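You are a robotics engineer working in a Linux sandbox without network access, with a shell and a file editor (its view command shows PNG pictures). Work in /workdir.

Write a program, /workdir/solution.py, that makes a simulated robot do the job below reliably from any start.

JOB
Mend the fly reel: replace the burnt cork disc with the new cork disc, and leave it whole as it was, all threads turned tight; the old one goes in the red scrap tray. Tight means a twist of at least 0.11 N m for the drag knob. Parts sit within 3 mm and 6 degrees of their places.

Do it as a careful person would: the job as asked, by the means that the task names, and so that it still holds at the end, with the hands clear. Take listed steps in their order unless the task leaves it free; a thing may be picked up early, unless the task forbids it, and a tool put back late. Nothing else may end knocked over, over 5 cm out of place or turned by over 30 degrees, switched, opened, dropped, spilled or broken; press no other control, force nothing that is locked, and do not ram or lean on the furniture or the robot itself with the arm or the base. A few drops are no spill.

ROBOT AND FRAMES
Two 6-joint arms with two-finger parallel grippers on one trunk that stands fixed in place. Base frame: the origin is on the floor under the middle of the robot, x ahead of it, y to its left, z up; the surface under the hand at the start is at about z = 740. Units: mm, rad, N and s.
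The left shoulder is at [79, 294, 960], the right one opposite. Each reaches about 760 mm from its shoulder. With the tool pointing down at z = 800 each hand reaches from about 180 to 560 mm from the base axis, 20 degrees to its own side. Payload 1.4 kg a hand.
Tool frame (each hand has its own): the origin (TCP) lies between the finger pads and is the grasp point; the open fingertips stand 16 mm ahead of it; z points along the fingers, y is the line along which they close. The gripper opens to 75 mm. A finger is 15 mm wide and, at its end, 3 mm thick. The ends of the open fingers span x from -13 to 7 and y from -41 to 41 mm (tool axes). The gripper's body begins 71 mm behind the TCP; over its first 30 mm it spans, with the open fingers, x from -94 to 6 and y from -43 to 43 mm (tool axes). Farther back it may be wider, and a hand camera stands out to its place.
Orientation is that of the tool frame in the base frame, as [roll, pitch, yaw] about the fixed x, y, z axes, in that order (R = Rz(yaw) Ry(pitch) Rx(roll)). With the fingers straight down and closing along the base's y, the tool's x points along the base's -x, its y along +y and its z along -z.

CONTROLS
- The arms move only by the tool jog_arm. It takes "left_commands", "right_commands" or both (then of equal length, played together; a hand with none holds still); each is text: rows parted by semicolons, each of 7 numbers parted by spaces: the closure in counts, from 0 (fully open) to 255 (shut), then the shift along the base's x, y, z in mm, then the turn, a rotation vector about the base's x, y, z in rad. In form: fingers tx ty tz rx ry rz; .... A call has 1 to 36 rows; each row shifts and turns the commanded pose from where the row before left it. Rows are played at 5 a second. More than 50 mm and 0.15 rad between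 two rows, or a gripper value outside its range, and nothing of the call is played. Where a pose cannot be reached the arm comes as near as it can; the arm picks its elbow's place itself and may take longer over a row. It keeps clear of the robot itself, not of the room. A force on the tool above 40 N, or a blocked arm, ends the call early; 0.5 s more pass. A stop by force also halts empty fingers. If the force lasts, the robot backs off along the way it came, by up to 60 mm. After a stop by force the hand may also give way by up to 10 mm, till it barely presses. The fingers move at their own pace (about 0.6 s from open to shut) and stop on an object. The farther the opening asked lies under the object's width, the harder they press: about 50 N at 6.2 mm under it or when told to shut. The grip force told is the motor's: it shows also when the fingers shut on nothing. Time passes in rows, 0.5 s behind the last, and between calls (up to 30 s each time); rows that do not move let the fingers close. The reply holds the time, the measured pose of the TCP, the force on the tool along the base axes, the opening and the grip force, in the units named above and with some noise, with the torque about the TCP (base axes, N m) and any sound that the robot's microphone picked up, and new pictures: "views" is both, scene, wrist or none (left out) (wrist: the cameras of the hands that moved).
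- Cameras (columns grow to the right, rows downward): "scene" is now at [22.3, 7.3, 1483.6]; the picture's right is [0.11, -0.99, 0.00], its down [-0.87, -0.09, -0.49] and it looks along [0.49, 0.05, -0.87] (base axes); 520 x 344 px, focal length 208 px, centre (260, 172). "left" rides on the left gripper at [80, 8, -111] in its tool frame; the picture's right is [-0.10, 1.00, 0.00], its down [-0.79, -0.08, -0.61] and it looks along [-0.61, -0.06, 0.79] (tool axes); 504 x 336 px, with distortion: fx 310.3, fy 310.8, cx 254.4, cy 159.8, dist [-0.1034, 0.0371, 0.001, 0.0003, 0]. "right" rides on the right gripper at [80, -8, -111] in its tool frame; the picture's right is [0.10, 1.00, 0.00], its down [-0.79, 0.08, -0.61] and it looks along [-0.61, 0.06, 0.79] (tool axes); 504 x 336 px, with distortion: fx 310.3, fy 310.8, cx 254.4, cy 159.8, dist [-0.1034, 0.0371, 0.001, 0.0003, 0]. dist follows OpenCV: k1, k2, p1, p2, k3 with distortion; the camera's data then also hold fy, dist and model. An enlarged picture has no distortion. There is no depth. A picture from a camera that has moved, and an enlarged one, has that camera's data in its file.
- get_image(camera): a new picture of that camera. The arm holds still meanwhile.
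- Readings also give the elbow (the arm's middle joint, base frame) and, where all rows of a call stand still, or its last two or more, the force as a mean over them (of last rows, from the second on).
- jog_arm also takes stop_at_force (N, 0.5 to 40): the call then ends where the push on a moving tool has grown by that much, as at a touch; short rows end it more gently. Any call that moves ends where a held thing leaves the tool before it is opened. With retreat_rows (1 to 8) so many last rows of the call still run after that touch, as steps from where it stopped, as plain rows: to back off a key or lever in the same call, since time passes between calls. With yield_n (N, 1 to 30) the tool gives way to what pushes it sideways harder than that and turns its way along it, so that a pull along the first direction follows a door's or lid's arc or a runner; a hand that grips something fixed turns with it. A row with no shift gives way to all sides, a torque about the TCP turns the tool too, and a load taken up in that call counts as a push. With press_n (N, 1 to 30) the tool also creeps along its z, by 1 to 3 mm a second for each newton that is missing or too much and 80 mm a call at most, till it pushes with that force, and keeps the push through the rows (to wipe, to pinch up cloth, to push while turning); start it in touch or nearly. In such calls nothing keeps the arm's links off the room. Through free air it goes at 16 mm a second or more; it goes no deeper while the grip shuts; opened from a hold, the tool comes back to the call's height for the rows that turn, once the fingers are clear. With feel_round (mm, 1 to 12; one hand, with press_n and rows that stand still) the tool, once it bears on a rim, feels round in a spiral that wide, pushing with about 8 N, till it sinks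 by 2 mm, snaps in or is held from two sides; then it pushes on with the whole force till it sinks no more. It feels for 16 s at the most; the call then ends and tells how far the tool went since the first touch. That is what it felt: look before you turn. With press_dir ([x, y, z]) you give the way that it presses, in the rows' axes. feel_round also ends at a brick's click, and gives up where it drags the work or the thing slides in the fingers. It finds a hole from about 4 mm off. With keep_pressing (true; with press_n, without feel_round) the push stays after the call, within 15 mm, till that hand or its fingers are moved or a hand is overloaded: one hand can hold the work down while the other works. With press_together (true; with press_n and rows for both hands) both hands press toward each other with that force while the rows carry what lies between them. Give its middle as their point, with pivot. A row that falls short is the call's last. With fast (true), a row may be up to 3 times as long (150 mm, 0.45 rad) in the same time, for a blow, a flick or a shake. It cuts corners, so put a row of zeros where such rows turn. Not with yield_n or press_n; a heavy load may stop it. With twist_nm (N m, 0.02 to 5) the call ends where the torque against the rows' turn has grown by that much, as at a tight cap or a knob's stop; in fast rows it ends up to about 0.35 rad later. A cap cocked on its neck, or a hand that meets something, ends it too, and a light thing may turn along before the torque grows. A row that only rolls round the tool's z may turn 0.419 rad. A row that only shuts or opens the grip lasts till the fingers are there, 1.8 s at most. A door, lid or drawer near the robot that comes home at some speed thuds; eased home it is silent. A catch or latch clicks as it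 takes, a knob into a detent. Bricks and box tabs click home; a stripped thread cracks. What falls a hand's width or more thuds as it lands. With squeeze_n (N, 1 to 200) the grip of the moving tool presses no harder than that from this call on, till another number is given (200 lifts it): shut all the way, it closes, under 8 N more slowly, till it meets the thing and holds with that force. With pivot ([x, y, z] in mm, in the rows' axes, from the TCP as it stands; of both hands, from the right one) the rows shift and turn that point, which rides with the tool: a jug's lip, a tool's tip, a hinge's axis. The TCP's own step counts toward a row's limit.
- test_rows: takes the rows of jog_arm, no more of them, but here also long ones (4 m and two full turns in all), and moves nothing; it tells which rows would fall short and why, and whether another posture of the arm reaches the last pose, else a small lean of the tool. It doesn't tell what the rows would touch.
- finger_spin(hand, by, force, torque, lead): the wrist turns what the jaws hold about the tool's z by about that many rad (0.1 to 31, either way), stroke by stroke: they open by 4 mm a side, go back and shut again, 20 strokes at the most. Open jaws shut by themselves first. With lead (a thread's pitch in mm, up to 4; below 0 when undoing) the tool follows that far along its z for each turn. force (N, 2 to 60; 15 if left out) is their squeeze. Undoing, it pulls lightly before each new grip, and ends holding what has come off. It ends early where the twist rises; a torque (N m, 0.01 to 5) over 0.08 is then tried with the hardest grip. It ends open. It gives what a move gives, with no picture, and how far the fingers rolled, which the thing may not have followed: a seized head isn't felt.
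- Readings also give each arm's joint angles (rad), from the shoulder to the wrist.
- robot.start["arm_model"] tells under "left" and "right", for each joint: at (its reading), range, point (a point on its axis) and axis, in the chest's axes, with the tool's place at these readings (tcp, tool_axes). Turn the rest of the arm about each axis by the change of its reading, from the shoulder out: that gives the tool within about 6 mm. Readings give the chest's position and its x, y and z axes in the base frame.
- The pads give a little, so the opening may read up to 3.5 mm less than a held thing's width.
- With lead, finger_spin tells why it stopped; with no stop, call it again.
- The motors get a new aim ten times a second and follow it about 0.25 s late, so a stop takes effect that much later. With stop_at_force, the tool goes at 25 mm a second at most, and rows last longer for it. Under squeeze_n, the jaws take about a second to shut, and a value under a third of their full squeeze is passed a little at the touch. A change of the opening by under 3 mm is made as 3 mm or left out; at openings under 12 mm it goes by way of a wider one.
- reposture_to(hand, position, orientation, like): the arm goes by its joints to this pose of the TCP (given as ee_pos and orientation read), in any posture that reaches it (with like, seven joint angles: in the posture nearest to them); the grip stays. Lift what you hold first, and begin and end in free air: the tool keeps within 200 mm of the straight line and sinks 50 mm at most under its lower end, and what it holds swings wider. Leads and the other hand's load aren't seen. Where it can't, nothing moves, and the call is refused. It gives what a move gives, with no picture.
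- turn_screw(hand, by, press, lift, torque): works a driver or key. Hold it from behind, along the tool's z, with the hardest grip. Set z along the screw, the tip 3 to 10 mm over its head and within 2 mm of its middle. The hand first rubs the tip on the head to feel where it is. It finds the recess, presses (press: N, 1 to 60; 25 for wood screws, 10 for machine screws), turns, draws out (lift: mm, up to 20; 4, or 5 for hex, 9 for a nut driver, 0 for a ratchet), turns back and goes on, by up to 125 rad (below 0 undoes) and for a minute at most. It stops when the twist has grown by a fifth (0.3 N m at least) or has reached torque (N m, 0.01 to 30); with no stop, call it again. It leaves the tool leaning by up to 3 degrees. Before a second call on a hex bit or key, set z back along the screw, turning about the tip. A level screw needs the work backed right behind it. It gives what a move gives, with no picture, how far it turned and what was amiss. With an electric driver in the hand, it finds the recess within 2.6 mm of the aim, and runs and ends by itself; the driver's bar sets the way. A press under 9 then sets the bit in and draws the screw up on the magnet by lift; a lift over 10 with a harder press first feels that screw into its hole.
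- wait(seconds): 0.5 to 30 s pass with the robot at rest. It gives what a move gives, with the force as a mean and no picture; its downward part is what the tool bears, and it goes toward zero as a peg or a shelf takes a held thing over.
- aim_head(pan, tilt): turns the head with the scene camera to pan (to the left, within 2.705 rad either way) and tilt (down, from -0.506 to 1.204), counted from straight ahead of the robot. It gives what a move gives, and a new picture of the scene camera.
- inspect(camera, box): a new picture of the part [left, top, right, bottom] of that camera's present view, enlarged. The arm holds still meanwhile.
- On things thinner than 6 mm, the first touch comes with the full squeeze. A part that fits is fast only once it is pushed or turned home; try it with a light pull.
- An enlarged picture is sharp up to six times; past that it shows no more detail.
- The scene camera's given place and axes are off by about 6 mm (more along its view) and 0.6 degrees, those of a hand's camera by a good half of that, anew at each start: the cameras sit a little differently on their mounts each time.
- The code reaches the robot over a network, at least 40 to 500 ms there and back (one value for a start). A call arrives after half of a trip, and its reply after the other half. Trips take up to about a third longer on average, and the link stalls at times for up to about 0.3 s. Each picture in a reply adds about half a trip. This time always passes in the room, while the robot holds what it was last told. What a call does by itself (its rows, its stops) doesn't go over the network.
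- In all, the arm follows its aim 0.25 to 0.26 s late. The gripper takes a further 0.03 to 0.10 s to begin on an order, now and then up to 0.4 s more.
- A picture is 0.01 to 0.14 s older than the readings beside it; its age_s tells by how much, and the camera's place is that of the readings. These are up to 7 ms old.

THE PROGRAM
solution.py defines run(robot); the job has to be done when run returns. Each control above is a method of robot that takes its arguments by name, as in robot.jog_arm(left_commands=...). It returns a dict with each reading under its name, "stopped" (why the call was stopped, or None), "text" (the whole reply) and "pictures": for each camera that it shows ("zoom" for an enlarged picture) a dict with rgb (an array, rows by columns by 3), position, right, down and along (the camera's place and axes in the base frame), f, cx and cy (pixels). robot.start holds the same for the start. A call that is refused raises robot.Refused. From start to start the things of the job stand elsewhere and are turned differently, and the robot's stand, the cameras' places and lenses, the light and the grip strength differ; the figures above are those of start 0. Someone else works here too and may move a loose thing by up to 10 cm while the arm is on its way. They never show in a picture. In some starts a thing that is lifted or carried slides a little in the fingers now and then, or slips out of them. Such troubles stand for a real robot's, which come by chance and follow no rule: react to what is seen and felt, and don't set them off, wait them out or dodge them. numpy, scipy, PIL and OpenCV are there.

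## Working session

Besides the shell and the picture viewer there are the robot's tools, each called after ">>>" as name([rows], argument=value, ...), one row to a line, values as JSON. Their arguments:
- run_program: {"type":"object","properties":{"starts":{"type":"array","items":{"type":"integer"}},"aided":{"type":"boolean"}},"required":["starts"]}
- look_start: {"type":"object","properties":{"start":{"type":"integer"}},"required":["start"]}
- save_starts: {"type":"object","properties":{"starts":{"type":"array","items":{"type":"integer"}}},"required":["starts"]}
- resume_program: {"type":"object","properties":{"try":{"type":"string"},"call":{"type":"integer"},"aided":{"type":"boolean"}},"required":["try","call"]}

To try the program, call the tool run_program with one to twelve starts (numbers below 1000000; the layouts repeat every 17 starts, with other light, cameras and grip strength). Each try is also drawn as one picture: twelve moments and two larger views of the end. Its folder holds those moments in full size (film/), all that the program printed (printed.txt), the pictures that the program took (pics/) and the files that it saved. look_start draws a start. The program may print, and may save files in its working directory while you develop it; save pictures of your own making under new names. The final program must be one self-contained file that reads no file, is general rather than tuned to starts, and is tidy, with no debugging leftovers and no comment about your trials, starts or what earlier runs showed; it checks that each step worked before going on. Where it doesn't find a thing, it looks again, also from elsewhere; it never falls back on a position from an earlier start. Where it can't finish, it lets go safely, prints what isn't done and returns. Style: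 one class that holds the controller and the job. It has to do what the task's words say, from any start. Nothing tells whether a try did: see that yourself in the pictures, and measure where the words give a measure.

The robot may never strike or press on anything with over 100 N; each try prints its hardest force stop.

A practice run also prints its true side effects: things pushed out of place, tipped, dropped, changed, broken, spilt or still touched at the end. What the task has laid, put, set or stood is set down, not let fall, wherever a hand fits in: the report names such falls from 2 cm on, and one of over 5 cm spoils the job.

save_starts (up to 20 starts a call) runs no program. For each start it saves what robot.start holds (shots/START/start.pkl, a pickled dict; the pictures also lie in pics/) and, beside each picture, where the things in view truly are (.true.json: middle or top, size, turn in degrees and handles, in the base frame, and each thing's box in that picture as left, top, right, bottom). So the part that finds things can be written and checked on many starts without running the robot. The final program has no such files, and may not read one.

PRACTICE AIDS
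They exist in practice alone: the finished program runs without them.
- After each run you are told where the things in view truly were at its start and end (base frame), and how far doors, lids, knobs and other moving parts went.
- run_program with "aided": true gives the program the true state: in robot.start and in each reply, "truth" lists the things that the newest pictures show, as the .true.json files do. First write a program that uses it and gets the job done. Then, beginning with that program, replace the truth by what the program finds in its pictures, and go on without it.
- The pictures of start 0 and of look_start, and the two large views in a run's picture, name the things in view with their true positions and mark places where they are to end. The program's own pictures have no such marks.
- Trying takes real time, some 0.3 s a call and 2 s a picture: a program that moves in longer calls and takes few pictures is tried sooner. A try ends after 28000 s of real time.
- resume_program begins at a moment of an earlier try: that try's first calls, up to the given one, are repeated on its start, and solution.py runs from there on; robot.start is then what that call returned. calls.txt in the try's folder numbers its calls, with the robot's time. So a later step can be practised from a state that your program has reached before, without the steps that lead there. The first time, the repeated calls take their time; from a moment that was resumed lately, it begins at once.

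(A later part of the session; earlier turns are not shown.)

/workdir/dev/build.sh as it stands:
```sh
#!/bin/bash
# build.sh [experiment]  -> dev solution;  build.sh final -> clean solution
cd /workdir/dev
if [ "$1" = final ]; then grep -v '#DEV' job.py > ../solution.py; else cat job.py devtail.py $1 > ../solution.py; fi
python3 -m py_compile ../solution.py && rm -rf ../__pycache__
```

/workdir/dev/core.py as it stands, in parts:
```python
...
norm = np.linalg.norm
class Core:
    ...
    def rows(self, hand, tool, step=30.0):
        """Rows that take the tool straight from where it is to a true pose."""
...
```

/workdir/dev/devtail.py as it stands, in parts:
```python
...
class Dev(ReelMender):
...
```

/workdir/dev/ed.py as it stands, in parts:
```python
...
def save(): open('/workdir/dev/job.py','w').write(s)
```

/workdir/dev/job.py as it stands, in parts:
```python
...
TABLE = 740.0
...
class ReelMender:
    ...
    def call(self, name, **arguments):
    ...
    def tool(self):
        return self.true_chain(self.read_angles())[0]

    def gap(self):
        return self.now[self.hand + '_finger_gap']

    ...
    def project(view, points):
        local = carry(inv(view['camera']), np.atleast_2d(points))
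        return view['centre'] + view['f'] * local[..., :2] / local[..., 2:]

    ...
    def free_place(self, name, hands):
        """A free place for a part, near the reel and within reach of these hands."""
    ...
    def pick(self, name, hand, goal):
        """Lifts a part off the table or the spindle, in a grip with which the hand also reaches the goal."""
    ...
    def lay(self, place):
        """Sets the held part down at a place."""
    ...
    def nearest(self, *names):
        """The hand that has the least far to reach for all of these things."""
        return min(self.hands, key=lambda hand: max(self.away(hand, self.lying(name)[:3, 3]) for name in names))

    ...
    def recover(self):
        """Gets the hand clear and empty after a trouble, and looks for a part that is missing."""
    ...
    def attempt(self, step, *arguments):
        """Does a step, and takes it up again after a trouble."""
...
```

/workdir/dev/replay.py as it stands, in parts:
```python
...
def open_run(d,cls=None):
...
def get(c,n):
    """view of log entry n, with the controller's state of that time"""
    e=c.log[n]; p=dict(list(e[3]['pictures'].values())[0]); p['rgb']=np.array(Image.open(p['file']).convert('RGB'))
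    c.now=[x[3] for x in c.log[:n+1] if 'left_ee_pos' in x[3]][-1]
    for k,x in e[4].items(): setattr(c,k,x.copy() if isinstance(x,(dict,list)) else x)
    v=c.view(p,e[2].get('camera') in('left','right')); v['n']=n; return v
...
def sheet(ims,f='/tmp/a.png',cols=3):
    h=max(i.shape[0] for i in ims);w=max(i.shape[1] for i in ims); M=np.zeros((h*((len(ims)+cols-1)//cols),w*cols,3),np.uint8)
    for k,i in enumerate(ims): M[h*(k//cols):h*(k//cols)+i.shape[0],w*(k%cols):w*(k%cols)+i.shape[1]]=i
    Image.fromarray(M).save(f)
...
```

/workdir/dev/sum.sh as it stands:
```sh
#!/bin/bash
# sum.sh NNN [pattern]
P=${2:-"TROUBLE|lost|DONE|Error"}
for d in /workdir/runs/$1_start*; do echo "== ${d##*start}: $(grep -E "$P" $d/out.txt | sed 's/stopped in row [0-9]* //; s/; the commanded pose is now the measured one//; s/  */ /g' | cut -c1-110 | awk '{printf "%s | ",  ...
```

>>> run_program(starts=[0,2,3,6,7,8,9,10,11,12], aided=true)

```text
start 0: the program ran to its end; ended at 658 s after 333 calls; force stops 0; side effects: reel burnt was dropped, not set down; picture: runs/020_start0/film.png
truly, at the start (base frame, mm): reel frame middle [383.0, 2.0, 769.0], turned -111.0 degrees; new cork disc middle [434.0, 373.0, 760.0], turned -114.0 degrees; reel spool middle [378.0, 4.0, 771.0], turned -111.0 degrees; drag knob middle [378.0, 4.0, 797.0], turned -111.0 degrees; red scrap tray top [499.0, -157.0, 744.0], turned 96.0 degrees; reel service board middle [474.0, 309.0, 750.0], turned -114.0 degrees; scrap tray middle [499.0, -157.0, 751.0], turned -84.0 degrees; leaflet middle [713.0, 116.0, 873.0], turned -90.0 degrees
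truly, at the end (base frame, mm): reel frame middle [380.0, 0.0, 769.0], turned -110.0 degrees; new cork disc middle [434.0, 373.0, 760.0], turned -114.0 degrees; ratchet plate middle [382.0, 49.0, 750.0], turned -61.0 degrees; reel spool middle [351.0, -44.0, 768.0], turned -118.0 degrees; drag knob middle [415.0, 57.0, 754.0], turned 122.0 degrees; burnt cork disc middle [345.0, 51.0, 748.0], turned -117.0 degrees; red scrap tray top [499.0, -157.0, 744.0], turned 96.0 degrees; scrap tray middle [499.0, -157.0, 751.0], turned -84.0 degrees; reel service board middle [474.0, 309.0, 750.0], turned -114.0 degrees; leaflet middle [713.0, 116.0, 873.0], turned -90.0 degrees

start 2: the program ran to its end; ended at 729 s after 346 calls; force stops 0; side effects: none; picture: runs/020_start2/film.png
truly, at the start (base frame, mm): reel frame middle [319.0, 22.0, 769.0], turned -101.0 degrees; new cork disc middle [274.0, 244.0, 760.0], turned -59.0 degrees; reel spool middle [314.0, 23.0, 771.0], turned -101.0 degrees; drag knob middle [314.0, 23.0, 797.0], turned -101.0 degrees; red scrap tray top [405.0, -223.0, 744.0], turned 77.0 degrees; scrap tray middle [405.0, -223.0, 751.0], turned -103.0 degrees; reel service board middle [349.0, 240.0, 750.0], turned -59.0 degrees; leaflet middle [593.0, 2.0, 873.0], turned -89.0 degrees
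truly, at the end (base frame, mm): reel frame middle [316.0, 26.0, 769.0], turned -100.0 degrees; new cork disc middle [274.0, 244.0, 760.0], turned -59.0 degrees; reel spool middle [309.0, 25.0, 788.0], turned -101.0 degrees; drag knob middle [187.0, 69.0, 749.0], turned -105.0 degrees; red scrap tray top [405.0, -223.0, 744.0], turned 77.0 degrees; reel service board middle [349.0, 240.0, 750.0], turned -59.0 degrees; leaflet middle [593.0, 2.0, 873.0], turned -89.0 degrees; scrap tray middle [405.0, -223.0, 751.0], turned -103.0 degrees

start 3: the program ran to its end; ended at 612 s after 334 calls; force stops 0; side effects: none; picture: runs/020_start3/film.png
truly, at the start (base frame, mm): reel frame middle [331.0, -1.0, 769.0], turned -62.0 degrees; new cork disc middle [348.0, 362.0, 760.0], turned -104.0 degrees; reel spool middle [325.0, -4.0, 771.0], turned -62.0 degrees; drag knob middle [325.0, -4.0, 797.0], turned -62.0 degrees; red scrap tray top [464.0, -193.0, 744.0], turned 116.0 degrees; scrap tray middle [464.0, -193.0, 751.0], turned -64.0 degrees; reel service board middle [398.0, 306.0, 750.0], turned -104.0 degrees; leaflet middle [670.0, 26.0, 873.0], turned -95.0 degrees
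truly, at the end (base frame, mm): reel frame middle [332.0, -1.0, 769.0], turned -61.0 degrees; new cork disc middle [348.0, 362.0, 760.0], turned -104.0 degrees; ratchet plate middle [321.0, -49.0, 750.0], turned -60.0 degrees; reel spool middle [341.0, 2.0, 797.0], turned -61.0 degrees; drag knob middle [447.0, 29.0, 749.0], turned -157.0 degrees; burnt cork disc middle [297.0, -3.0, 752.0], turned -59.0 degrees; red scrap tray top [464.0, -193.0, 744.0], turned 116.0 degrees; scrap tray middle [464.0, -193.0, 751.0], turned -64.0 degrees; leaflet middle [670.0, 26.0, 873.0], turned -95.0 degrees; reel service board middle [398.0, 306.0, 750.0], turned -104.0 degrees

start 6: the program ran to its end; ended at 642 s after 322 calls; force stops 0; side effects: none; picture: runs/020_start6/film.png
truly, at the start (base frame, mm): reel frame middle [385.0, 24.0, 769.0], turned -97.0 degrees; new cork disc middle [318.0, 286.0, 760.0], turned -85.0 degrees; reel spool middle [379.0, 25.0, 771.0], turned -97.0 degrees; drag knob middle [379.0, 25.0, 797.0], turned -97.0 degrees; red scrap tray top [432.0, -200.0, 744.0], turned 88.0 degrees; reel service board middle [383.0, 249.0, 750.0], turned -85.0 degrees; scrap tray middle [432.0, -200.0, 751.0], turned -92.0 degrees; leaflet middle [619.0, -8.0, 873.0], turned -92.0 degrees
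truly, at the end (base frame, mm): reel frame middle [384.0, 26.0, 769.0], turned -96.0 degrees; new cork disc middle [318.0, 286.0, 760.0], turned -85.0 degrees; reel spool middle [335.0, 78.0, 780.0], turned -111.0 degrees; drag knob middle [475.0, -60.0, 749.0], turned 138.0 degrees; burnt cork disc middle [378.0, 26.0, 756.0], turned -98.0 degrees; red scrap tray top [432.0, -200.0, 744.0], turned 88.0 degrees; reel service board middle [383.0, 249.0, 750.0], turned -85.0 degrees; leaflet middle [619.0, -8.0, 873.0], turned -92.0 degrees; scrap tray middle [432.0, -200.0, 751.0], turned -92.0 degrees

start 7: the program ran to its end; ended at 702 s after 359 calls; force stops 0; side effects: none; picture: runs/020_start7/film.png
truly, at the start (base frame, mm): reel frame middle [438.0, -51.0, 769.0], turned -82.0 degrees; new cork disc middle [406.0, 234.0, 760.0], turned -70.0 degrees; reel spool middle [432.0, -52.0, 771.0], turned -82.0 degrees; drag knob middle [432.0, -52.0, 797.0], turned -82.0 degrees; red scrap tray top [458.0, -217.0, 744.0], turned 98.0 degrees; scrap tray middle [458.0, -217.0, 751.0], turned -82.0 degrees; reel service board middle [479.0, 216.0, 750.0], turned -70.0 degrees; leaflet middle [719.0, -53.0, 873.0], turned -90.0 degrees
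truly, at the end (base frame, mm): reel frame middle [434.0, -55.0, 769.0], turned -79.0 degrees; new cork disc middle [406.0, 234.0, 760.0], turned -70.0 degrees; reel spool middle [378.0, -133.0, 770.0], turned -98.0 degrees; drag knob middle [515.0, -34.0, 749.0], turned -95.0 degrees; burnt cork disc middle [452.0, -89.0, 748.0], turned -71.0 degrees; red scrap tray top [458.0, -217.0, 744.0], turned 99.0 degrees; scrap tray middle [458.0, -217.0, 751.0], turned -81.0 degrees; leaflet middle [719.0, -53.0, 873.0], turned -90.0 degrees; reel service board middle [479.0, 216.0, 750.0], turned -70.0 degrees

start 8: the program ran to its end; ended at 771 s after 396 calls; force stops 1, the hardest at 40 N; side effects: reel knob on the floor; picture: runs/020_start8/film.png
truly, at the start (base frame, mm): reel frame middle [443.0, 84.0, 769.0], turned -125.0 degrees; new cork disc middle [421.0, 332.0, 760.0], turned -84.0 degrees; reel spool middle [438.0, 87.0, 771.0], turned -125.0 degrees; drag knob middle [438.0, 87.0, 797.0], turned -125.0 degrees; red scrap tray top [514.0, -221.0, 744.0], turned 94.0 degrees; reel service board middle [487.0, 297.0, 750.0], turned -84.0 degrees; scrap tray middle [514.0, -221.0, 751.0], turned -86.0 degrees
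truly, at the end (base frame, mm): reel frame middle [440.0, 100.0, 769.0], turned -121.0 degrees; new cork disc middle [421.0, 332.0, 760.0], turned -84.0 degrees; ratchet plate middle [462.0, 128.0, 750.0], turned -114.0 degrees; reel spool middle [407.0, 77.0, 793.0], turned -115.0 degrees; drag knob middle [137.0, -200.0, 14.0], turned -11.0 degrees; burnt cork disc middle [434.0, 137.0, 754.0], turned -115.0 degrees; red scrap tray top [514.0, -221.0, 744.0], turned 94.0 degrees; reel service board middle [487.0, 297.0, 750.0], turned -84.0 degrees; scrap tray middle [514.0, -221.0, 751.0], turned -86.0 degrees; leaflet middle [765.0, 132.0, 873.0], turned -84.0 degrees

start 9: the program ran to its end; ended at 652 s after 329 calls; force stops 0; side effects: none; picture: runs/020_start9/film.png
truly, at the start (base frame, mm): reel frame middle [321.0, 7.0, 769.0], turned -74.0 degrees; new cork disc middle [358.0, 289.0, 760.0], turned -79.0 degrees; reel spool middle [315.0, 6.0, 771.0], turned -74.0 degrees; drag knob middle [315.0, 6.0, 797.0], turned -74.0 degrees; reel service board middle [427.0, 260.0, 750.0], turned -79.0 degrees; scrap tray middle [413.0, -186.0, 751.0], turned -65.0 degrees; leaflet middle [666.0, 14.0, 873.0], turned -88.0 degrees
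truly, at the end (base frame, mm): reel frame middle [316.0, 11.0, 769.0], turned -71.0 degrees; new cork disc middle [358.0, 289.0, 760.0], turned -79.0 degrees; ratchet plate middle [289.0, -34.0, 750.0], turned -67.0 degrees; reel spool middle [473.0, -84.0, 759.0], turned -148.0 degrees; drag knob middle [539.0, -173.0, 752.0], turned -80.0 degrees; burnt cork disc middle [287.0, 29.0, 752.0], turned -71.0 degrees; red scrap tray top [413.0, -186.0, 744.0], turned 115.0 degrees; scrap tray middle [413.0, -186.0, 751.0], turned -65.0 degrees; leaflet middle [666.0, 14.0, 873.0], turned -88.0 degrees; reel service board middle [427.0, 260.0, 750.0], turned -79.0 degrees

start 10: the program ran to its end; ended at 585 s after 296 calls; force stops 0; side effects: reel plate is still touched; picture: runs/020_start10/film.png
truly, at the start (base frame, mm): reel frame middle [459.0, -54.0, 769.0], turned -109.0 degrees; new cork disc middle [361.0, 289.0, 760.0], turned -99.0 degrees; reel spool middle [453.0, -52.0, 771.0], turned -109.0 degrees; drag knob middle [453.0, -52.0, 797.0], turned -109.0 degrees; red scrap tray top [474.0, -254.0, 744.0], turned 117.0 degrees; reel service board middle [416.0, 238.0, 750.0], turned -99.0 degrees; scrap tray middle [474.0, -254.0, 751.0], turned -63.0 degrees; leaflet middle [661.0, -51.0, 873.0], turned -90.0 degrees
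truly, at the end (base frame, mm): reel frame middle [456.0, -59.0, 769.0], turned -106.0 degrees; new cork disc middle [361.0, 289.0, 760.0], turned -99.0 degrees; ratchet plate middle [452.0, -57.0, 817.0], turned -108.0 degrees; reel spool middle [336.0, -127.0, 762.0], turned -109.0 degrees; drag knob middle [499.0, -153.0, 754.0], turned 172.0 degrees; burnt cork disc middle [450.0, -58.0, 756.0], turned -107.0 degrees; red scrap tray top [474.0, -254.0, 744.0], turned 117.0 degrees; leaflet middle [661.0, -51.0, 873.0], turned -90.0 degrees; scrap tray middle [474.0, -254.0, 751.0], turned -63.0 degrees; reel service board middle [416.0, 238.0, 750.0], turned -99.0 degrees
RuntimeError('the right hand does not reach [477.  -1. 833.]')

start 11: the program ran to its end; ended at 595 s after 319 calls; force stops 1, the hardest at 40 N; side effects: reel plate is still touched; picture: runs/020_start11/film.png
truly, at the start (base frame, mm): reel frame middle [343.0, -14.0, 769.0], turned -116.0 degrees; new cork disc middle [355.0, 231.0, 760.0], turned -92.0 degrees; reel spool middle [338.0, -12.0, 771.0], turned -116.0 degrees; drag knob middle [338.0, -12.0, 797.0], turned -116.0 degrees; red scrap tray top [453.0, -364.0, 744.0], turned 59.0 degrees; reel service board middle [415.0, 187.0, 750.0], turned -92.0 degrees; scrap tray middle [453.0, -364.0, 751.0], turned -121.0 degrees; leaflet middle [671.0, -43.0, 873.0], turned -83.0 degrees
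truly, at the end (base frame, mm): reel frame middle [343.0, -15.0, 769.0], turned -112.0 degrees; new cork disc middle [355.0, 231.0, 760.0], turned -92.0 degrees; ratchet plate middle [313.0, 24.0, 750.0], turned -162.0 degrees; reel spool middle [283.0, -136.0, 762.0], turned -114.0 degrees; drag knob middle [253.0, -157.0, 781.0], turned -68.0 degrees; burnt cork disc middle [337.0, -12.0, 756.0], turned -120.0 degrees; reel service board middle [415.0, 187.0, 750.0], turned -92.0 degrees; leaflet middle [671.0, -43.0, 873.0], turned -83.0 degrees
RuntimeError('stopped in row 1 (right hand): the force on the tool passed its limit at 40

start 12: the program ran to its end; ended at 663 s after 349 calls; force stops 0; side effects: none; picture: runs/020_start12/film.png
truly, at the start (base frame, mm): reel frame middle [383.0, -69.0, 769.0], turned -96.0 degrees; new cork disc middle [370.0, 172.0, 760.0], turned -101.0 degrees; reel spool middle [377.0, -69.0, 771.0], turned -96.0 degrees; drag knob middle [377.0, -69.0, 797.0], turned -96.0 degrees; red scrap tray top [482.0, -337.0, 744.0], turned 99.0 degrees; reel service board middle [423.0, 119.0, 750.0], turned -101.0 degrees; scrap tray middle [482.0, -337.0, 751.0], turned -81.0 degrees
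truly, at the end (base frame, mm): reel frame middle [384.0, -71.0, 769.0], turned -92.0 degrees; new cork disc middle [370.0, 172.0, 760.0], turned -101.0 degrees; ratchet plate middle [391.0, -100.0, 753.0], turned -160.0 degrees; reel spool middle [425.0, -117.0, 782.0], turned -114.0 degrees; drag knob middle [323.0, -1.0, 749.0], turned 160.0 degrees; burnt cork disc middle [378.0, -71.0, 756.0], turned -102.0 degrees; red scrap tray top [482.0, -337.0, 744.0], turned 99.0 degrees; reel service board middle [423.0, 119.0, 750.0], turned -101.0 degrees; scrap tray middle [482.0, -337.0, 751.0], turned -81.0 degrees; leaflet middle [718.0, -108.0, 873.0], turned -92.0 degrees
```

```bash
cd /workdir && grep -H "DROP" runs/020_*/out.txt | sed 's/runs.020_start//; s/.out.txt//; s/DROP//' | sort -k2,2 -k1,1n | cut -c1-100; dev/sum.sh 020 "TROUBLE|STOP" | cut -c1-250
```

```text
0:308  burnt cork r 59 off 57 z 748.0 [740.0, 757.0] tilt 12 frame 0
2:318  burnt cork r 17 off 25 z 757.0 [741.0, 773.0] tilt 28 frame 0
3:308  burnt cork r 32 off 30 z 752.0 [742.0, 762.0] tilt 12 frame 0
6:298  burnt cork r 5 off 1 z 756.0 [752.0, 760.0] tilt 0 frame 0
7:333  burnt cork r 36 off 35 z 753.0 [742.0, 764.0] tilt 14 frame 0
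8:367  burnt cork r 37 off 34 z 754.0 [742.0, 766.0] tilt 18 frame 0
9:305  burnt cork r 31 off 31 z 752.0 [742.0, 762.0] tilt 12 frame 0
0:224  knob r 53 off 59 z 754.0 [735.0, 773.0] tilt 90 frame 0
2:235  knob r 26 off 134 z 749.0 [740.0, 758.0] tilt 180 frame 0
3:233  knob r 10 off 122 z 749.0 [740.0, 758.0] tilt 180 frame 0
6:222  knob r 30 off 23 z 798.0 [781.0, 816.0] tilt 36 frame 0
7:254  knob r 24 off 28 z 788.0 [769.0, 807.0] tilt 52 frame 0
8:236  knob r 16 off 32 z 790.0 [774.0, 806.0] tilt 90 frame 0
9:232  knob r 17 off 17 z 797.0 [787.0, 807.0] tilt 5 frame 0
10:255  knob r 21 off 34 z 790.0 [771.0, 809.0] tilt 90 frame 0
11:236  knob r 20 off 34 z 790.0 [770.0, 809.0] tilt 90 frame 0
12:233  knob r 51 off 89 z 749.0 [740.0, 758.0] tilt 180 frame 0
0:277  plate r 53 off 48 z 758.0 [742.0, 775.0] tilt 28 frame 0
2:292  plate r 34 off 29 z 773.0 [760.0, 787.0] tilt 23 frame 0
3:283  plate r 31 off 46 z 750.0 [744.0, 756.0] tilt 0 frame 0
6:272  plate r 29 off 45 z 750.0 [744.0, 756.0] tilt 0 frame 0
7:307  plate r 24 off 65 z 746.0 [740.0, 752.0] tilt 180 frame 0
8:322  plate r 32 off 34 z 758.0 [742.0, 775.0] tilt 27 frame 0
9:279  plate r 49 off 48 z 750.0 [744.0, 756.0] tilt 0 frame 0
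11:285  plate r 6 off 34 z 753.0 [740.0, 765.0] tilt 162 frame 0
12:287  plate r 13 off 31 z 753.0 [741.0, 765.0] tilt 162 frame 0
0:333  spool r 53 off 52 z 768.0 [740.0, 797.0] tilt 8 frame 0
2:346  spool r 7 off 2 z 788.0 [750.0, 827.0] tilt 18 frame 0
3:334  spool r 17 off 15 z 797.0 [774.0, 820.0] tilt 1 frame 0
6:322  spool r 40 off 67 z 780.0 [736.0, 823.0] tilt 26 frame 0
7:359  spool r 73 off 92 z 770.0 [736.0, 804.0] tilt 11 frame 0
8:396  spool r 43 off 38 z 793.0 [730.0, 856.0] tilt 51 frame 0
9:329  spool r 68 off 187 z 759.0 [732.0, 786.0] tilt 174 frame 0
12:349  spool r 35 off 66 z 782.0 [732.0, 831.0] tilt 29 frame 0
== 0: 
== 10: 
== 11: 318 TROUBLE the fingers have missed the burnt cork | 319 STOP jog_arm (right hand): the force on the tool passed its limit at 40 N (the readings are from after the |  except RuntimeError as e: d.p('TROUBLE',e); d.recover() | 
== 12: 317 TROUBLE the fingers have missed the burnt cork | 
== 2: 
== 3: 
== 6: 
== 7: 
== 8: 266 TROUBLE the reel is no longer where it was | 267 STOP jog_arm (left hand): the force on the tool passed its limit at 40 N (the readings are from after the  | 267 TROUBLE (left hand): the force on the tool passed its limit at 40 N (the readi
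== 9: 
```

```bash
cd /workdir/dev && cat > /tmp/d.py <<'E'
from replay import *
ims=[]
for r,n in ((0,224),(2,235),(6,222),(7,254),(8,236),(10,255),(11,236),(12,233)):
    c=open_run(f'020_start{r}')
    ns=[e[0] for e in c.log[:n+1] if e[1]=='inspect'][-4:]
    for k in (0,1,2):
        v=get(c,ns[k]); t=[t for e in c.log[:n+1] for t in e[3].get('truth') or [] if t['name']=='drag knob'][-1]
        f=[t for e in c.log[:n+1] for t in e[3].get('truth') or [] if t['name']=='reel spool'][-1]
        p=np.array(t['centre'])+np.r_[c.places['reel'][:2,3]-f['centre'][:2],0]
        u=c.project(v,p)[0]; s=v['f']/norm(p-v['camera'][:3,3])*45
        M=np.array([[105/s,0,105-u[0]*105/s],[0,105/s,105-u[1]*105/s]])
        ims.append(cv2.warpAffine(v['rgb'],M,(210,210),flags=cv2.INTER_CUBIC))
sheet(ims,cols=6)
E
PYTHONPATH=.:$PYTHONPATH python3 /tmp/d.py
```

```text
(no output)
```

View /tmp/a.png

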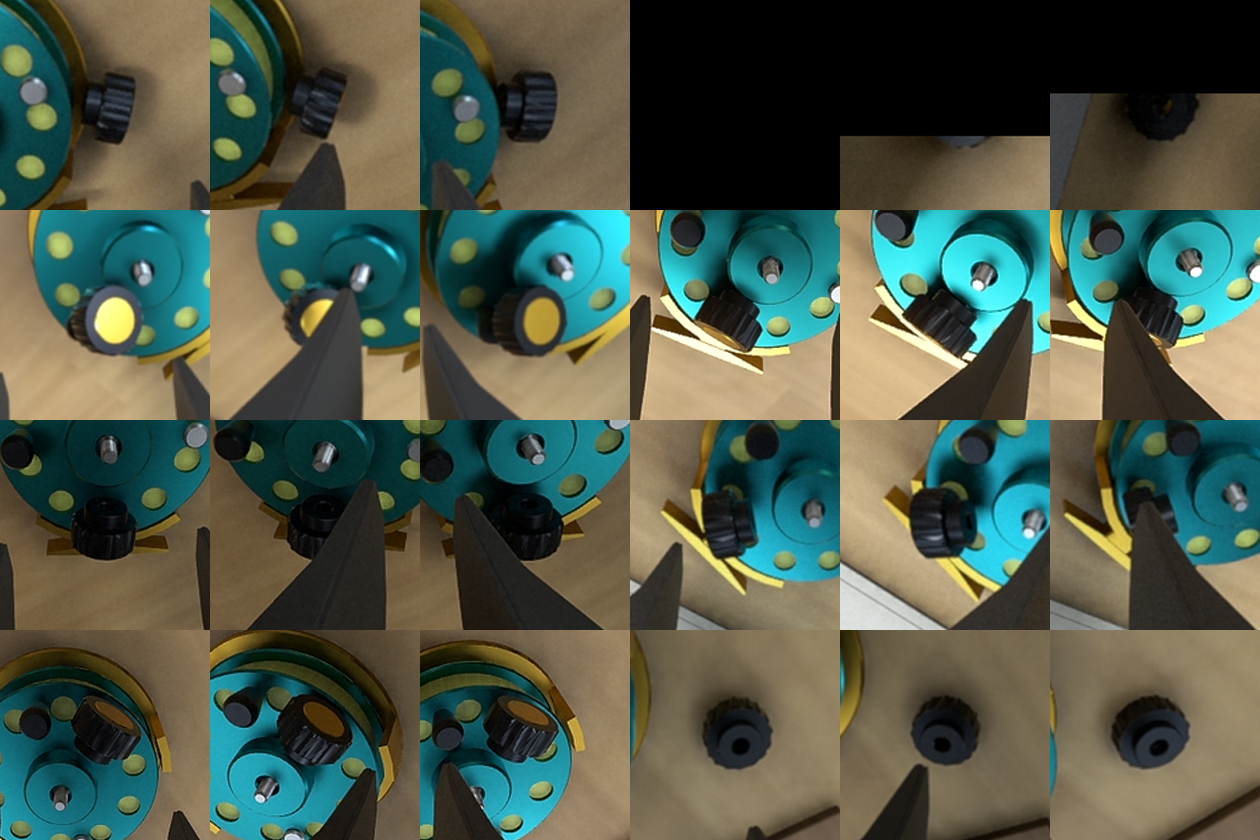

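```bash
cd /workdir/dev && cat > e14.py <<'E'
KEY={'knob':'drag knob','spool':'reel spool','plate':'ratchet plate','burnt cork':'burnt cork disc','new cork':'new cork disc'}
class Chaos(Dev):
    at=None
    def play(s,rows,**o):
        if s.held and s.at is not None:
            z=(s.tool()@s.hold)[2,3]-TABLE+np.cumsum([r[2] for r in rows]); k=np.where(z>s.at)[0]
            if len(k):
                s.at=None; Dev.play(s,rows[:k[0]+1]); c=int(255*(1-(s.gap()+5)/75.2)); h=(s.tool()@s.hold)[2,3]-TABLE
                s.call('jog_arm',**{s.hand+'_commands':f'{c} 0 0 0 0 0 0;{c} 0 0 0 0 0 0;255 0 0 0 0 0 0;255 0 0 0 0 0 0;255 0 0 0 0 0 0;255 0 0 0 0 0 0;255 0 0 0 0 0 0'})
                s.call('get_image',camera='scene'); s.call('get_image',camera=s.hand); t=s.truth[KEY[s.held]]
                s.p('DROP',s.held,'from',round(h),'z',t['centre'][2],'tilt',t['tilt']); rows=[np.zeros(6)]*2
        Dev.play(s,rows,**o)
def run(robot):
    d=Chaos(robot)
    try: experiment(d)
    except Exception as e: traceback.print_exc(file=d.out); print(repr(e)[:90])
    finally: d.save(); d.out.flush()
def experiment(d):
    rng=np.random.default_rng(int(d.now['pictures']['scene']['rgb'].sum()))
    d.attempt(d.find_things)
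    for h in d.hands: d.attempt(d.calibrate,h)
    d.attempt(d.unscrew); h=d.nearest('reel'); R=lambda:d.places['reel'][:3,3]
    for name in ('knob','spool','plate','burnt cork'):
        for k in range(3 if name=='knob' else 2):
            if name not in d.stack: break
            d.at=rng.uniform(56 if name=='knob' else 40,67)
            try: d.pick(name,h,R())
            except RuntimeError as e: d.p('TROUBLE',e)
            d.at=None
            d.recover()
        if name in d.stack:
            place=d.free_place(name,[h]); d.pick(name,h,place); d.lay(place)
E
./build.sh e14.py
```

```text
(no output)
```

>>> run_program(starts=[17,19,20,23,24,25,26,28], aided=true)

```text
start 17: the program ran to its end; ended at 529 s after 227 calls; force stops 0; side effects: none; picture: runs/021_start17/film.png
truly, at the start (base frame, mm): reel frame middle [383.0, 2.0, 769.0], turned -111.0 degrees; new cork disc middle [434.0, 373.0, 760.0], turned -114.0 degrees; reel spool middle [378.0, 4.0, 771.0], turned -111.0 degrees; drag knob middle [378.0, 4.0, 797.0], turned -111.0 degrees; red scrap tray top [499.0, -157.0, 744.0], turned 96.0 degrees; scrap tray middle [499.0, -157.0, 751.0], turned -84.0 degrees; reel service board middle [474.0, 309.0, 750.0], turned -114.0 degrees; leaflet middle [713.0, 116.0, 873.0], turned -90.0 degrees
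truly, at the end (base frame, mm): reel frame middle [382.0, -1.0, 769.0], turned -104.0 degrees; new cork disc middle [434.0, 373.0, 760.0], turned -114.0 degrees; reel spool middle [377.0, 0.0, 771.0], turned -105.0 degrees; drag knob middle [377.0, 0.0, 803.0], turned -92.0 degrees; red scrap tray top [499.0, -157.0, 744.0], turned 96.0 degrees; scrap tray middle [499.0, -157.0, 751.0], turned -84.0 degrees; reel service board middle [474.0, 309.0, 750.0], turned -114.0 degrees; leaflet middle [713.0, 116.0, 873.0], turned -90.0 degrees
RuntimeError('the knob has slipped out of the fingers')

start 19: the program ran to its end; ended at 804 s after 422 calls; force stops 1, the hardest at 40 N; side effects: reel burnt is still touched; picture: runs/021_start19/film.png
truly, at the start (base frame, mm): reel frame middle [319.0, 22.0, 769.0], turned -101.0 degrees; new cork disc middle [274.0, 244.0, 760.0], turned -59.0 degrees; reel spool middle [314.0, 23.0, 771.0], turned -101.0 degrees; drag knob middle [314.0, 23.0, 797.0], turned -101.0 degrees; red scrap tray top [405.0, -223.0, 744.0], turned 77.0 degrees; reel service board middle [349.0, 240.0, 750.0], turned -59.0 degrees; scrap tray middle [405.0, -223.0, 751.0], turned -103.0 degrees; leaflet middle [593.0, 2.0, 873.0], turned -89.0 degrees
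truly, at the end (base frame, mm): reel frame middle [331.0, -76.0, 769.0], turned -103.0 degrees; ratchet plate middle [254.0, -62.0, 746.0], turned -101.0 degrees; reel spool middle [414.0, 108.0, 762.0], turned -101.0 degrees; drag knob middle [250.0, 111.0, 749.0], turned -90.0 degrees; burnt cork disc middle [325.0, -75.0, 757.0], turned -102.0 degrees; red scrap tray top [405.0, -223.0, 744.0], turned 77.0 degrees; scrap tray middle [405.0, -223.0, 751.0], turned -103.0 degrees; leaflet middle [593.0, 2.0, 873.0], turned -89.0 degrees; reel service board middle [349.0, 240.0, 750.0], turned -59.0 degrees
RuntimeError('stopped in row 1 (left hand): the force on the tool passed its limit at 40 N

start 20: the program ran to its end; ended at 762 s after 402 calls; force stops 1, the hardest at 40 N; side effects: none; picture: runs/021_start20/film.png
truly, at the start (base frame, mm): reel frame middle [331.0, -2.0, 769.0], turned -62.0 degrees; new cork disc middle [348.0, 362.0, 760.0], turned -104.0 degrees; reel spool middle [325.0, -4.0, 771.0], turned -62.0 degrees; drag knob middle [325.0, -4.0, 797.0], turned -62.0 degrees; red scrap tray top [464.0, -193.0, 744.0], turned 116.0 degrees; scrap tray middle [464.0, -193.0, 751.0], turned -64.0 degrees; reel service board middle [399.0, 306.0, 750.0], turned -104.0 degrees; leaflet middle [670.0, 26.0, 873.0], turned -95.0 degrees
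truly, at the end (base frame, mm): reel frame middle [433.0, -69.0, 769.0], turned -59.0 degrees; new cork disc middle [348.0, 362.0, 760.0], turned -104.0 degrees; ratchet plate middle [244.0, 61.0, 746.0], turned -60.0 degrees; reel spool middle [344.0, -129.0, 762.0], turned -60.0 degrees; drag knob middle [263.0, -112.0, 749.0], turned -55.0 degrees; burnt cork disc middle [429.0, -72.0, 756.0], turned -55.0 degrees; red scrap tray top [464.0, -193.0, 744.0], turned 116.0 degrees; scrap tray middle [464.0, -193.0, 751.0], turned -64.0 degrees; leaflet middle [670.0, 26.0, 873.0], turned -95.0 degrees; reel service board middle [399.0, 306.0, 750.0], turned -104.0 degrees
RuntimeError('stopped in row 1 (right hand): the force on the tool passed its limit at 40

start 23: the program ran to its end; ended at 951 s after 463 calls; force stops 0; side effects: none; picture: runs/021_start23/film.png
truly, at the start (base frame, mm): reel frame middle [385.0, 24.0, 769.0], turned -97.0 degrees; new cork disc middle [318.0, 286.0, 760.0], turned -85.0 degrees; reel spool middle [379.0, 25.0, 771.0], turned -97.0 degrees; drag knob middle [379.0, 25.0, 797.0], turned -97.0 degrees; red scrap tray top [432.0, -200.0, 744.0], turned 88.0 degrees; reel service board middle [383.0, 249.0, 750.0], turned -85.0 degrees; scrap tray middle [432.0, -200.0, 751.0], turned -92.0 degrees; leaflet middle [619.0, -8.0, 873.0], turned -92.0 degrees
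truly, at the end (base frame, mm): reel frame middle [384.0, 32.0, 769.0], turned -98.0 degrees; new cork disc middle [318.0, 286.0, 760.0], turned -85.0 degrees; ratchet plate middle [314.0, -73.0, 746.0], turned -89.0 degrees; reel spool middle [257.0, 22.0, 762.0], turned -101.0 degrees; drag knob middle [277.0, 98.0, 749.0], turned -85.0 degrees; burnt cork disc middle [443.0, 122.0, 744.0], turned -100.0 degrees; red scrap tray top [432.0, -200.0, 744.0], turned 88.0 degrees; reel service board middle [383.0, 249.0, 750.0], turned -85.0 degrees; leaflet middle [619.0, -8.0, 873.0], turned -92.0 degrees; scrap tray middle [432.0, -200.0, 751.0], turned -92.0 degrees

start 24: the program ran to its end; ended at 876 s after 481 calls; force stops 0; side effects: none; picture: runs/021_start24/film.png
truly, at the start (base frame, mm): reel frame middle [438.0, -51.0, 769.0], turned -82.0 degrees; new cork disc middle [406.0, 234.0, 760.0], turned -70.0 degrees; reel spool middle [432.0, -52.0, 771.0], turned -82.0 degrees; drag knob middle [432.0, -52.0, 797.0], turned -82.0 degrees; red scrap tray top [458.0, -217.0, 744.0], turned 98.0 degrees; scrap tray middle [458.0, -217.0, 751.0], turned -82.0 degrees; reel service board middle [479.0, 216.0, 750.0], turned -70.0 degrees
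truly, at the end (base frame, mm): reel frame middle [434.0, -59.0, 769.0], turned -78.0 degrees; new cork disc middle [406.0, 234.0, 760.0], turned -70.0 degrees; reel spool middle [314.0, 2.0, 762.0], turned -82.0 degrees; drag knob middle [326.0, -116.0, 749.0], turned -66.0 degrees; burnt cork disc middle [396.0, 48.0, 744.0], turned -71.0 degrees; red scrap tray top [458.0, -217.0, 744.0], turned 98.0 degrees; reel service board middle [479.0, 216.0, 750.0], turned -70.0 degrees; scrap tray middle [458.0, -217.0, 751.0], turned -82.0 degrees; leaflet middle [719.0, -53.0, 873.0], turned -90.0 degrees

start 25: the program ran to its end; ended at 621 s after 329 calls; force stops 0; side effects: none; picture: runs/021_start25/film.png
truly, at the start (base frame, mm): reel frame middle [443.0, 84.0, 769.0], turned -125.0 degrees; new cork disc middle [421.0, 333.0, 760.0], turned -84.0 degrees; reel spool middle [438.0, 87.0, 771.0], turned -125.0 degrees; drag knob middle [438.0, 87.0, 797.0], turned -125.0 degrees; red scrap tray top [514.0, -220.0, 744.0], turned 94.0 degrees; reel service board middle [487.0, 297.0, 750.0], turned -84.0 degrees; scrap tray middle [514.0, -220.0, 751.0], turned -86.0 degrees
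truly, at the end (base frame, mm): reel frame middle [337.0, 99.0, 769.0], turned -123.0 degrees; new cork disc middle [421.0, 333.0, 760.0], turned -84.0 degrees; ratchet plate middle [332.0, 102.0, 766.0], turned -123.0 degrees; reel spool middle [352.0, -1.0, 762.0], turned -117.0 degrees; drag knob middle [354.0, 169.0, 752.0], turned -129.0 degrees; burnt cork disc middle [332.0, 102.0, 756.0], turned -123.0 degrees; red scrap tray top [514.0, -220.0, 744.0], turned 94.0 degrees; reel service board middle [487.0, 297.0, 750.0], turned -84.0 degrees; scrap tray middle [514.0, -220.0, 751.0], turned -86.0 degrees; leaflet middle [765.0, 132.0, 873.0], turned -84.0 degrees
RuntimeError('the plate does not lie where it was set down')

start 26: the program ran to its end; ended at 664 s after 305 calls; force stops 0; side effects: none; picture: runs/021_start26/film.png
truly, at the start (base frame, mm): reel frame middle [321.0, 7.0, 769.0], turned -74.0 degrees; new cork disc middle [358.0, 289.0, 760.0], turned -79.0 degrees; reel spool middle [315.0, 6.0, 771.0], turned -74.0 degrees; drag knob middle [315.0, 6.0, 797.0], turned -74.0 degrees; red scrap tray top [413.0, -186.0, 744.0], turned 115.0 degrees; scrap tray middle [413.0, -186.0, 751.0], turned -65.0 degrees; reel service board middle [427.0, 260.0, 750.0], turned -79.0 degrees; leaflet middle [666.0, 14.0, 873.0], turned -88.0 degrees
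truly, at the end (base frame, mm): reel frame middle [323.0, 4.0, 769.0], turned -74.0 degrees; reel spool middle [317.0, 2.0, 771.0], turned -74.0 degrees; drag knob middle [317.0, 2.0, 803.0], turned -65.0 degrees; red scrap tray top [413.0, -186.0, 744.0], turned 115.0 degrees; scrap tray middle [413.0, -186.0, 751.0], turned -65.0 degrees; reel service board middle [427.0, 260.0, 750.0], turned -79.0 degrees; leaflet middle [666.0, 14.0, 873.0], turned -88.0 degrees
RuntimeError('the knob is still on its thread')

start 28: the program ran to its end; ended at 621 s after 332 calls; force stops 0; side effects: reel frame is still touched; picture: runs/021_start28/film.png
truly, at the start (base frame, mm): reel frame middle [343.0, -14.0, 769.0], turned -116.0 degrees; new cork disc middle [355.0, 231.0, 760.0], turned -92.0 degrees; reel spool middle [338.0, -12.0, 771.0], turned -116.0 degrees; drag knob middle [338.0, -12.0, 797.0], turned -116.0 degrees; red scrap tray top [453.0, -364.0, 744.0], turned 59.0 degrees; scrap tray middle [453.0, -364.0, 751.0], turned -121.0 degrees; reel service board middle [415.0, 187.0, 750.0], turned -92.0 degrees; leaflet middle [671.0, -43.0, 873.0], turned -83.0 degrees
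truly, at the end (base frame, mm): reel frame middle [248.0, 34.0, 769.0], turned -113.0 degrees; new cork disc middle [355.0, 231.0, 760.0], turned -92.0 degrees; ratchet plate middle [242.0, 36.0, 766.0], turned -116.0 degrees; reel spool middle [350.0, -149.0, 762.0], turned -114.0 degrees; drag knob middle [262.0, -112.0, 749.0], turned -114.0 degrees; burnt cork disc middle [242.0, 36.0, 756.0], turned -114.0 degrees; reel service board middle [415.0, 187.0, 750.0], turned -92.0 degrees; leaflet middle [671.0, -43.0, 873.0], turned -83.0 degrees
RuntimeError('something is in the way of the plate')
```

```bash
cd /workdir && dev/sum.sh 021 "TROUBLE|DROP" | sed 's/TROUBLE //g; s/has slipped out of the fingers/slip/g; s/DROP //g' | cut -c1-600; tail -22 runs/021_start17/out.txt | cut -c1-150 | head -12; echo; grep -A9 "DROP burnt" runs/021_start19/out.txt | cut -c1-150 | tail -14
```

```text
== 17: 223 knob from 66 z 803.0 tilt 0 | 
== 19: 208 knob from 66 z 803.0 tilt 0 | 209 the knob slip | 228 knob from 56 z 803.0 tilt 0 | 262 spool from 47 z 771.0 tilt 0 | 263 the spool slip | 285 spool from 50 z 771.0 tilt 0 | 286 the spool slip | 336 plate from 65 z 766.0 tilt 0 | 337 the plate slip | 358 plate from 53 z 766.0 tilt 0 | 359 the plate slip | 410 burnt cork from 45 z 756.0 tilt 0 | 413 the burnt cork does not sit straight in the fingers | 
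== 20: 214 knob from 66 z 803.0 tilt 0 | 248 spool from 65 z 771.0 tilt 0 | 249 the spool slip | 268 spool from 48 z 771.0 tilt 0 | 269 the spool slip | 314 plate from 65 z 766.0 tilt 0 | 315 the plate slip | 337 plate from 71 z 766.0 tilt 0 | 338 the plate slip | 390 burnt cork from 45 z 756.0 tilt 0 | 393 the burnt cork does not sit straight in the fingers | 
== 23: 234 knob from 58 z 803.0 tilt 0 | 270 spool from 58 z 771.0 tilt 0 | 271 the spool slip | 295 spool from 67 z 771.0 tilt 0 | 296 the spool slip | 341 plate from 68 z 766.0 tilt 0 | 342 the plate slip | 357 the plate slip | 403 burnt cork from 70 z 756.0 tilt 0 | 404 the burnt cork slip | 431 burnt cork from 66 z 756.0 tilt 0 | 432 the burnt cork slip | 
== 24: 245 knob from 59 z 804.0 tilt 0 | 283 spool from 66 z 771.0 tilt 0 | 284 the spool slip | 307 spool from 68 z 771.0 tilt 0 | 308 the spool slip | 355 plate from 55 z 766.0 tilt 0 | 356 the plate slip | 378 plate from 61 z 766.0 tilt 0 | 379 the plate slip | 428 burnt cork from 64 z 756.0 tilt 0 | 429 the burnt cork slip | 450 burnt cork from 69 z 756.0 tilt 0 | 451 the burnt cork slip | 
== 25: 211 knob from 59 z 803.0 tilt 0 | 245 spool from 49 z 771.0 tilt 0 | 246 the spool slip | 269 spool from 50 z 771.0 tilt 0 | 270 the spool slip | 316 plate from 47 z 766.0 tilt 0 | 319 the plate does not sit straight in the fingers | 
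== 26: 229 knob from 66 z 803.0 tilt 0 | 232 the knob slip | 254 knob from 56 z 803.0 tilt 0 | 263 the knob is still on its thread | 281 knob from 64 z 803.0 tilt 0 | 282 the knob slip | 
== 28: 224 knob from 58 z 805.0 tilt 0 | 257 spool from 49 z 771.0 tilt 0 | 258 the spool slip | 277 spool from 50 z 771.0 tilt 0 | 278 the spool slip | 322 plate from 43 z 766.0 tilt 0 | 
Traceback (most recent call last):
  File "solution.py", line 1207, in run
    try: experiment(d)
         ~~~~~~~~~~^^^
  File "solution.py", line 1222, in experiment
    d.recover()
    ~~~~~~~~~^^
  File "solution.py", line 1111, in recover
    self.lift(self.cruise())
    ~~~~~~~~~^^^^^^^^^^^^^^^
  File "solution.py", line 283, in lift
    self.move(shifted(start, UP * (TABLE + height - start[2, 3])), step)

410 DROP burnt cork from 45 z 756.0 tilt 0
412    truth [('reel frame', [315.0, 27.0, 786.0], -103.0, 0), ('burnt cork disc', [309.0, 28.0, 773.0], -103.0, 0)]
413   see held burnt cork 0.25 [318.15  33.55 807.77] [ 0.32 -0.25] -102.2 in tool [ 0.81  8.33 12.84]
413 TROUBLE the burnt cork does not sit straight in the fingers
414    free place burnt cork [327.5 -77.5 740. ] 45.79780523226198
414 LAY burnt cork [327.5 -77.5 740. ]
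416   see held burnt cork 0.29 [324.05 -72.45 804.63] [-0.29  0.5 ] -102.4 in tool [ 7.9  -0.79 24.87]
417    down 45 [ 0.19 -1.14 49.34] [2.1, -3.3, 0.7]
418    down 25 [ 0.42 -0.97 48.23] [1.1, -0.5, 7.5]
419    down 25 [ 0.03 -1.03 46.93] [-0.7, 2.0, 15.1]
```

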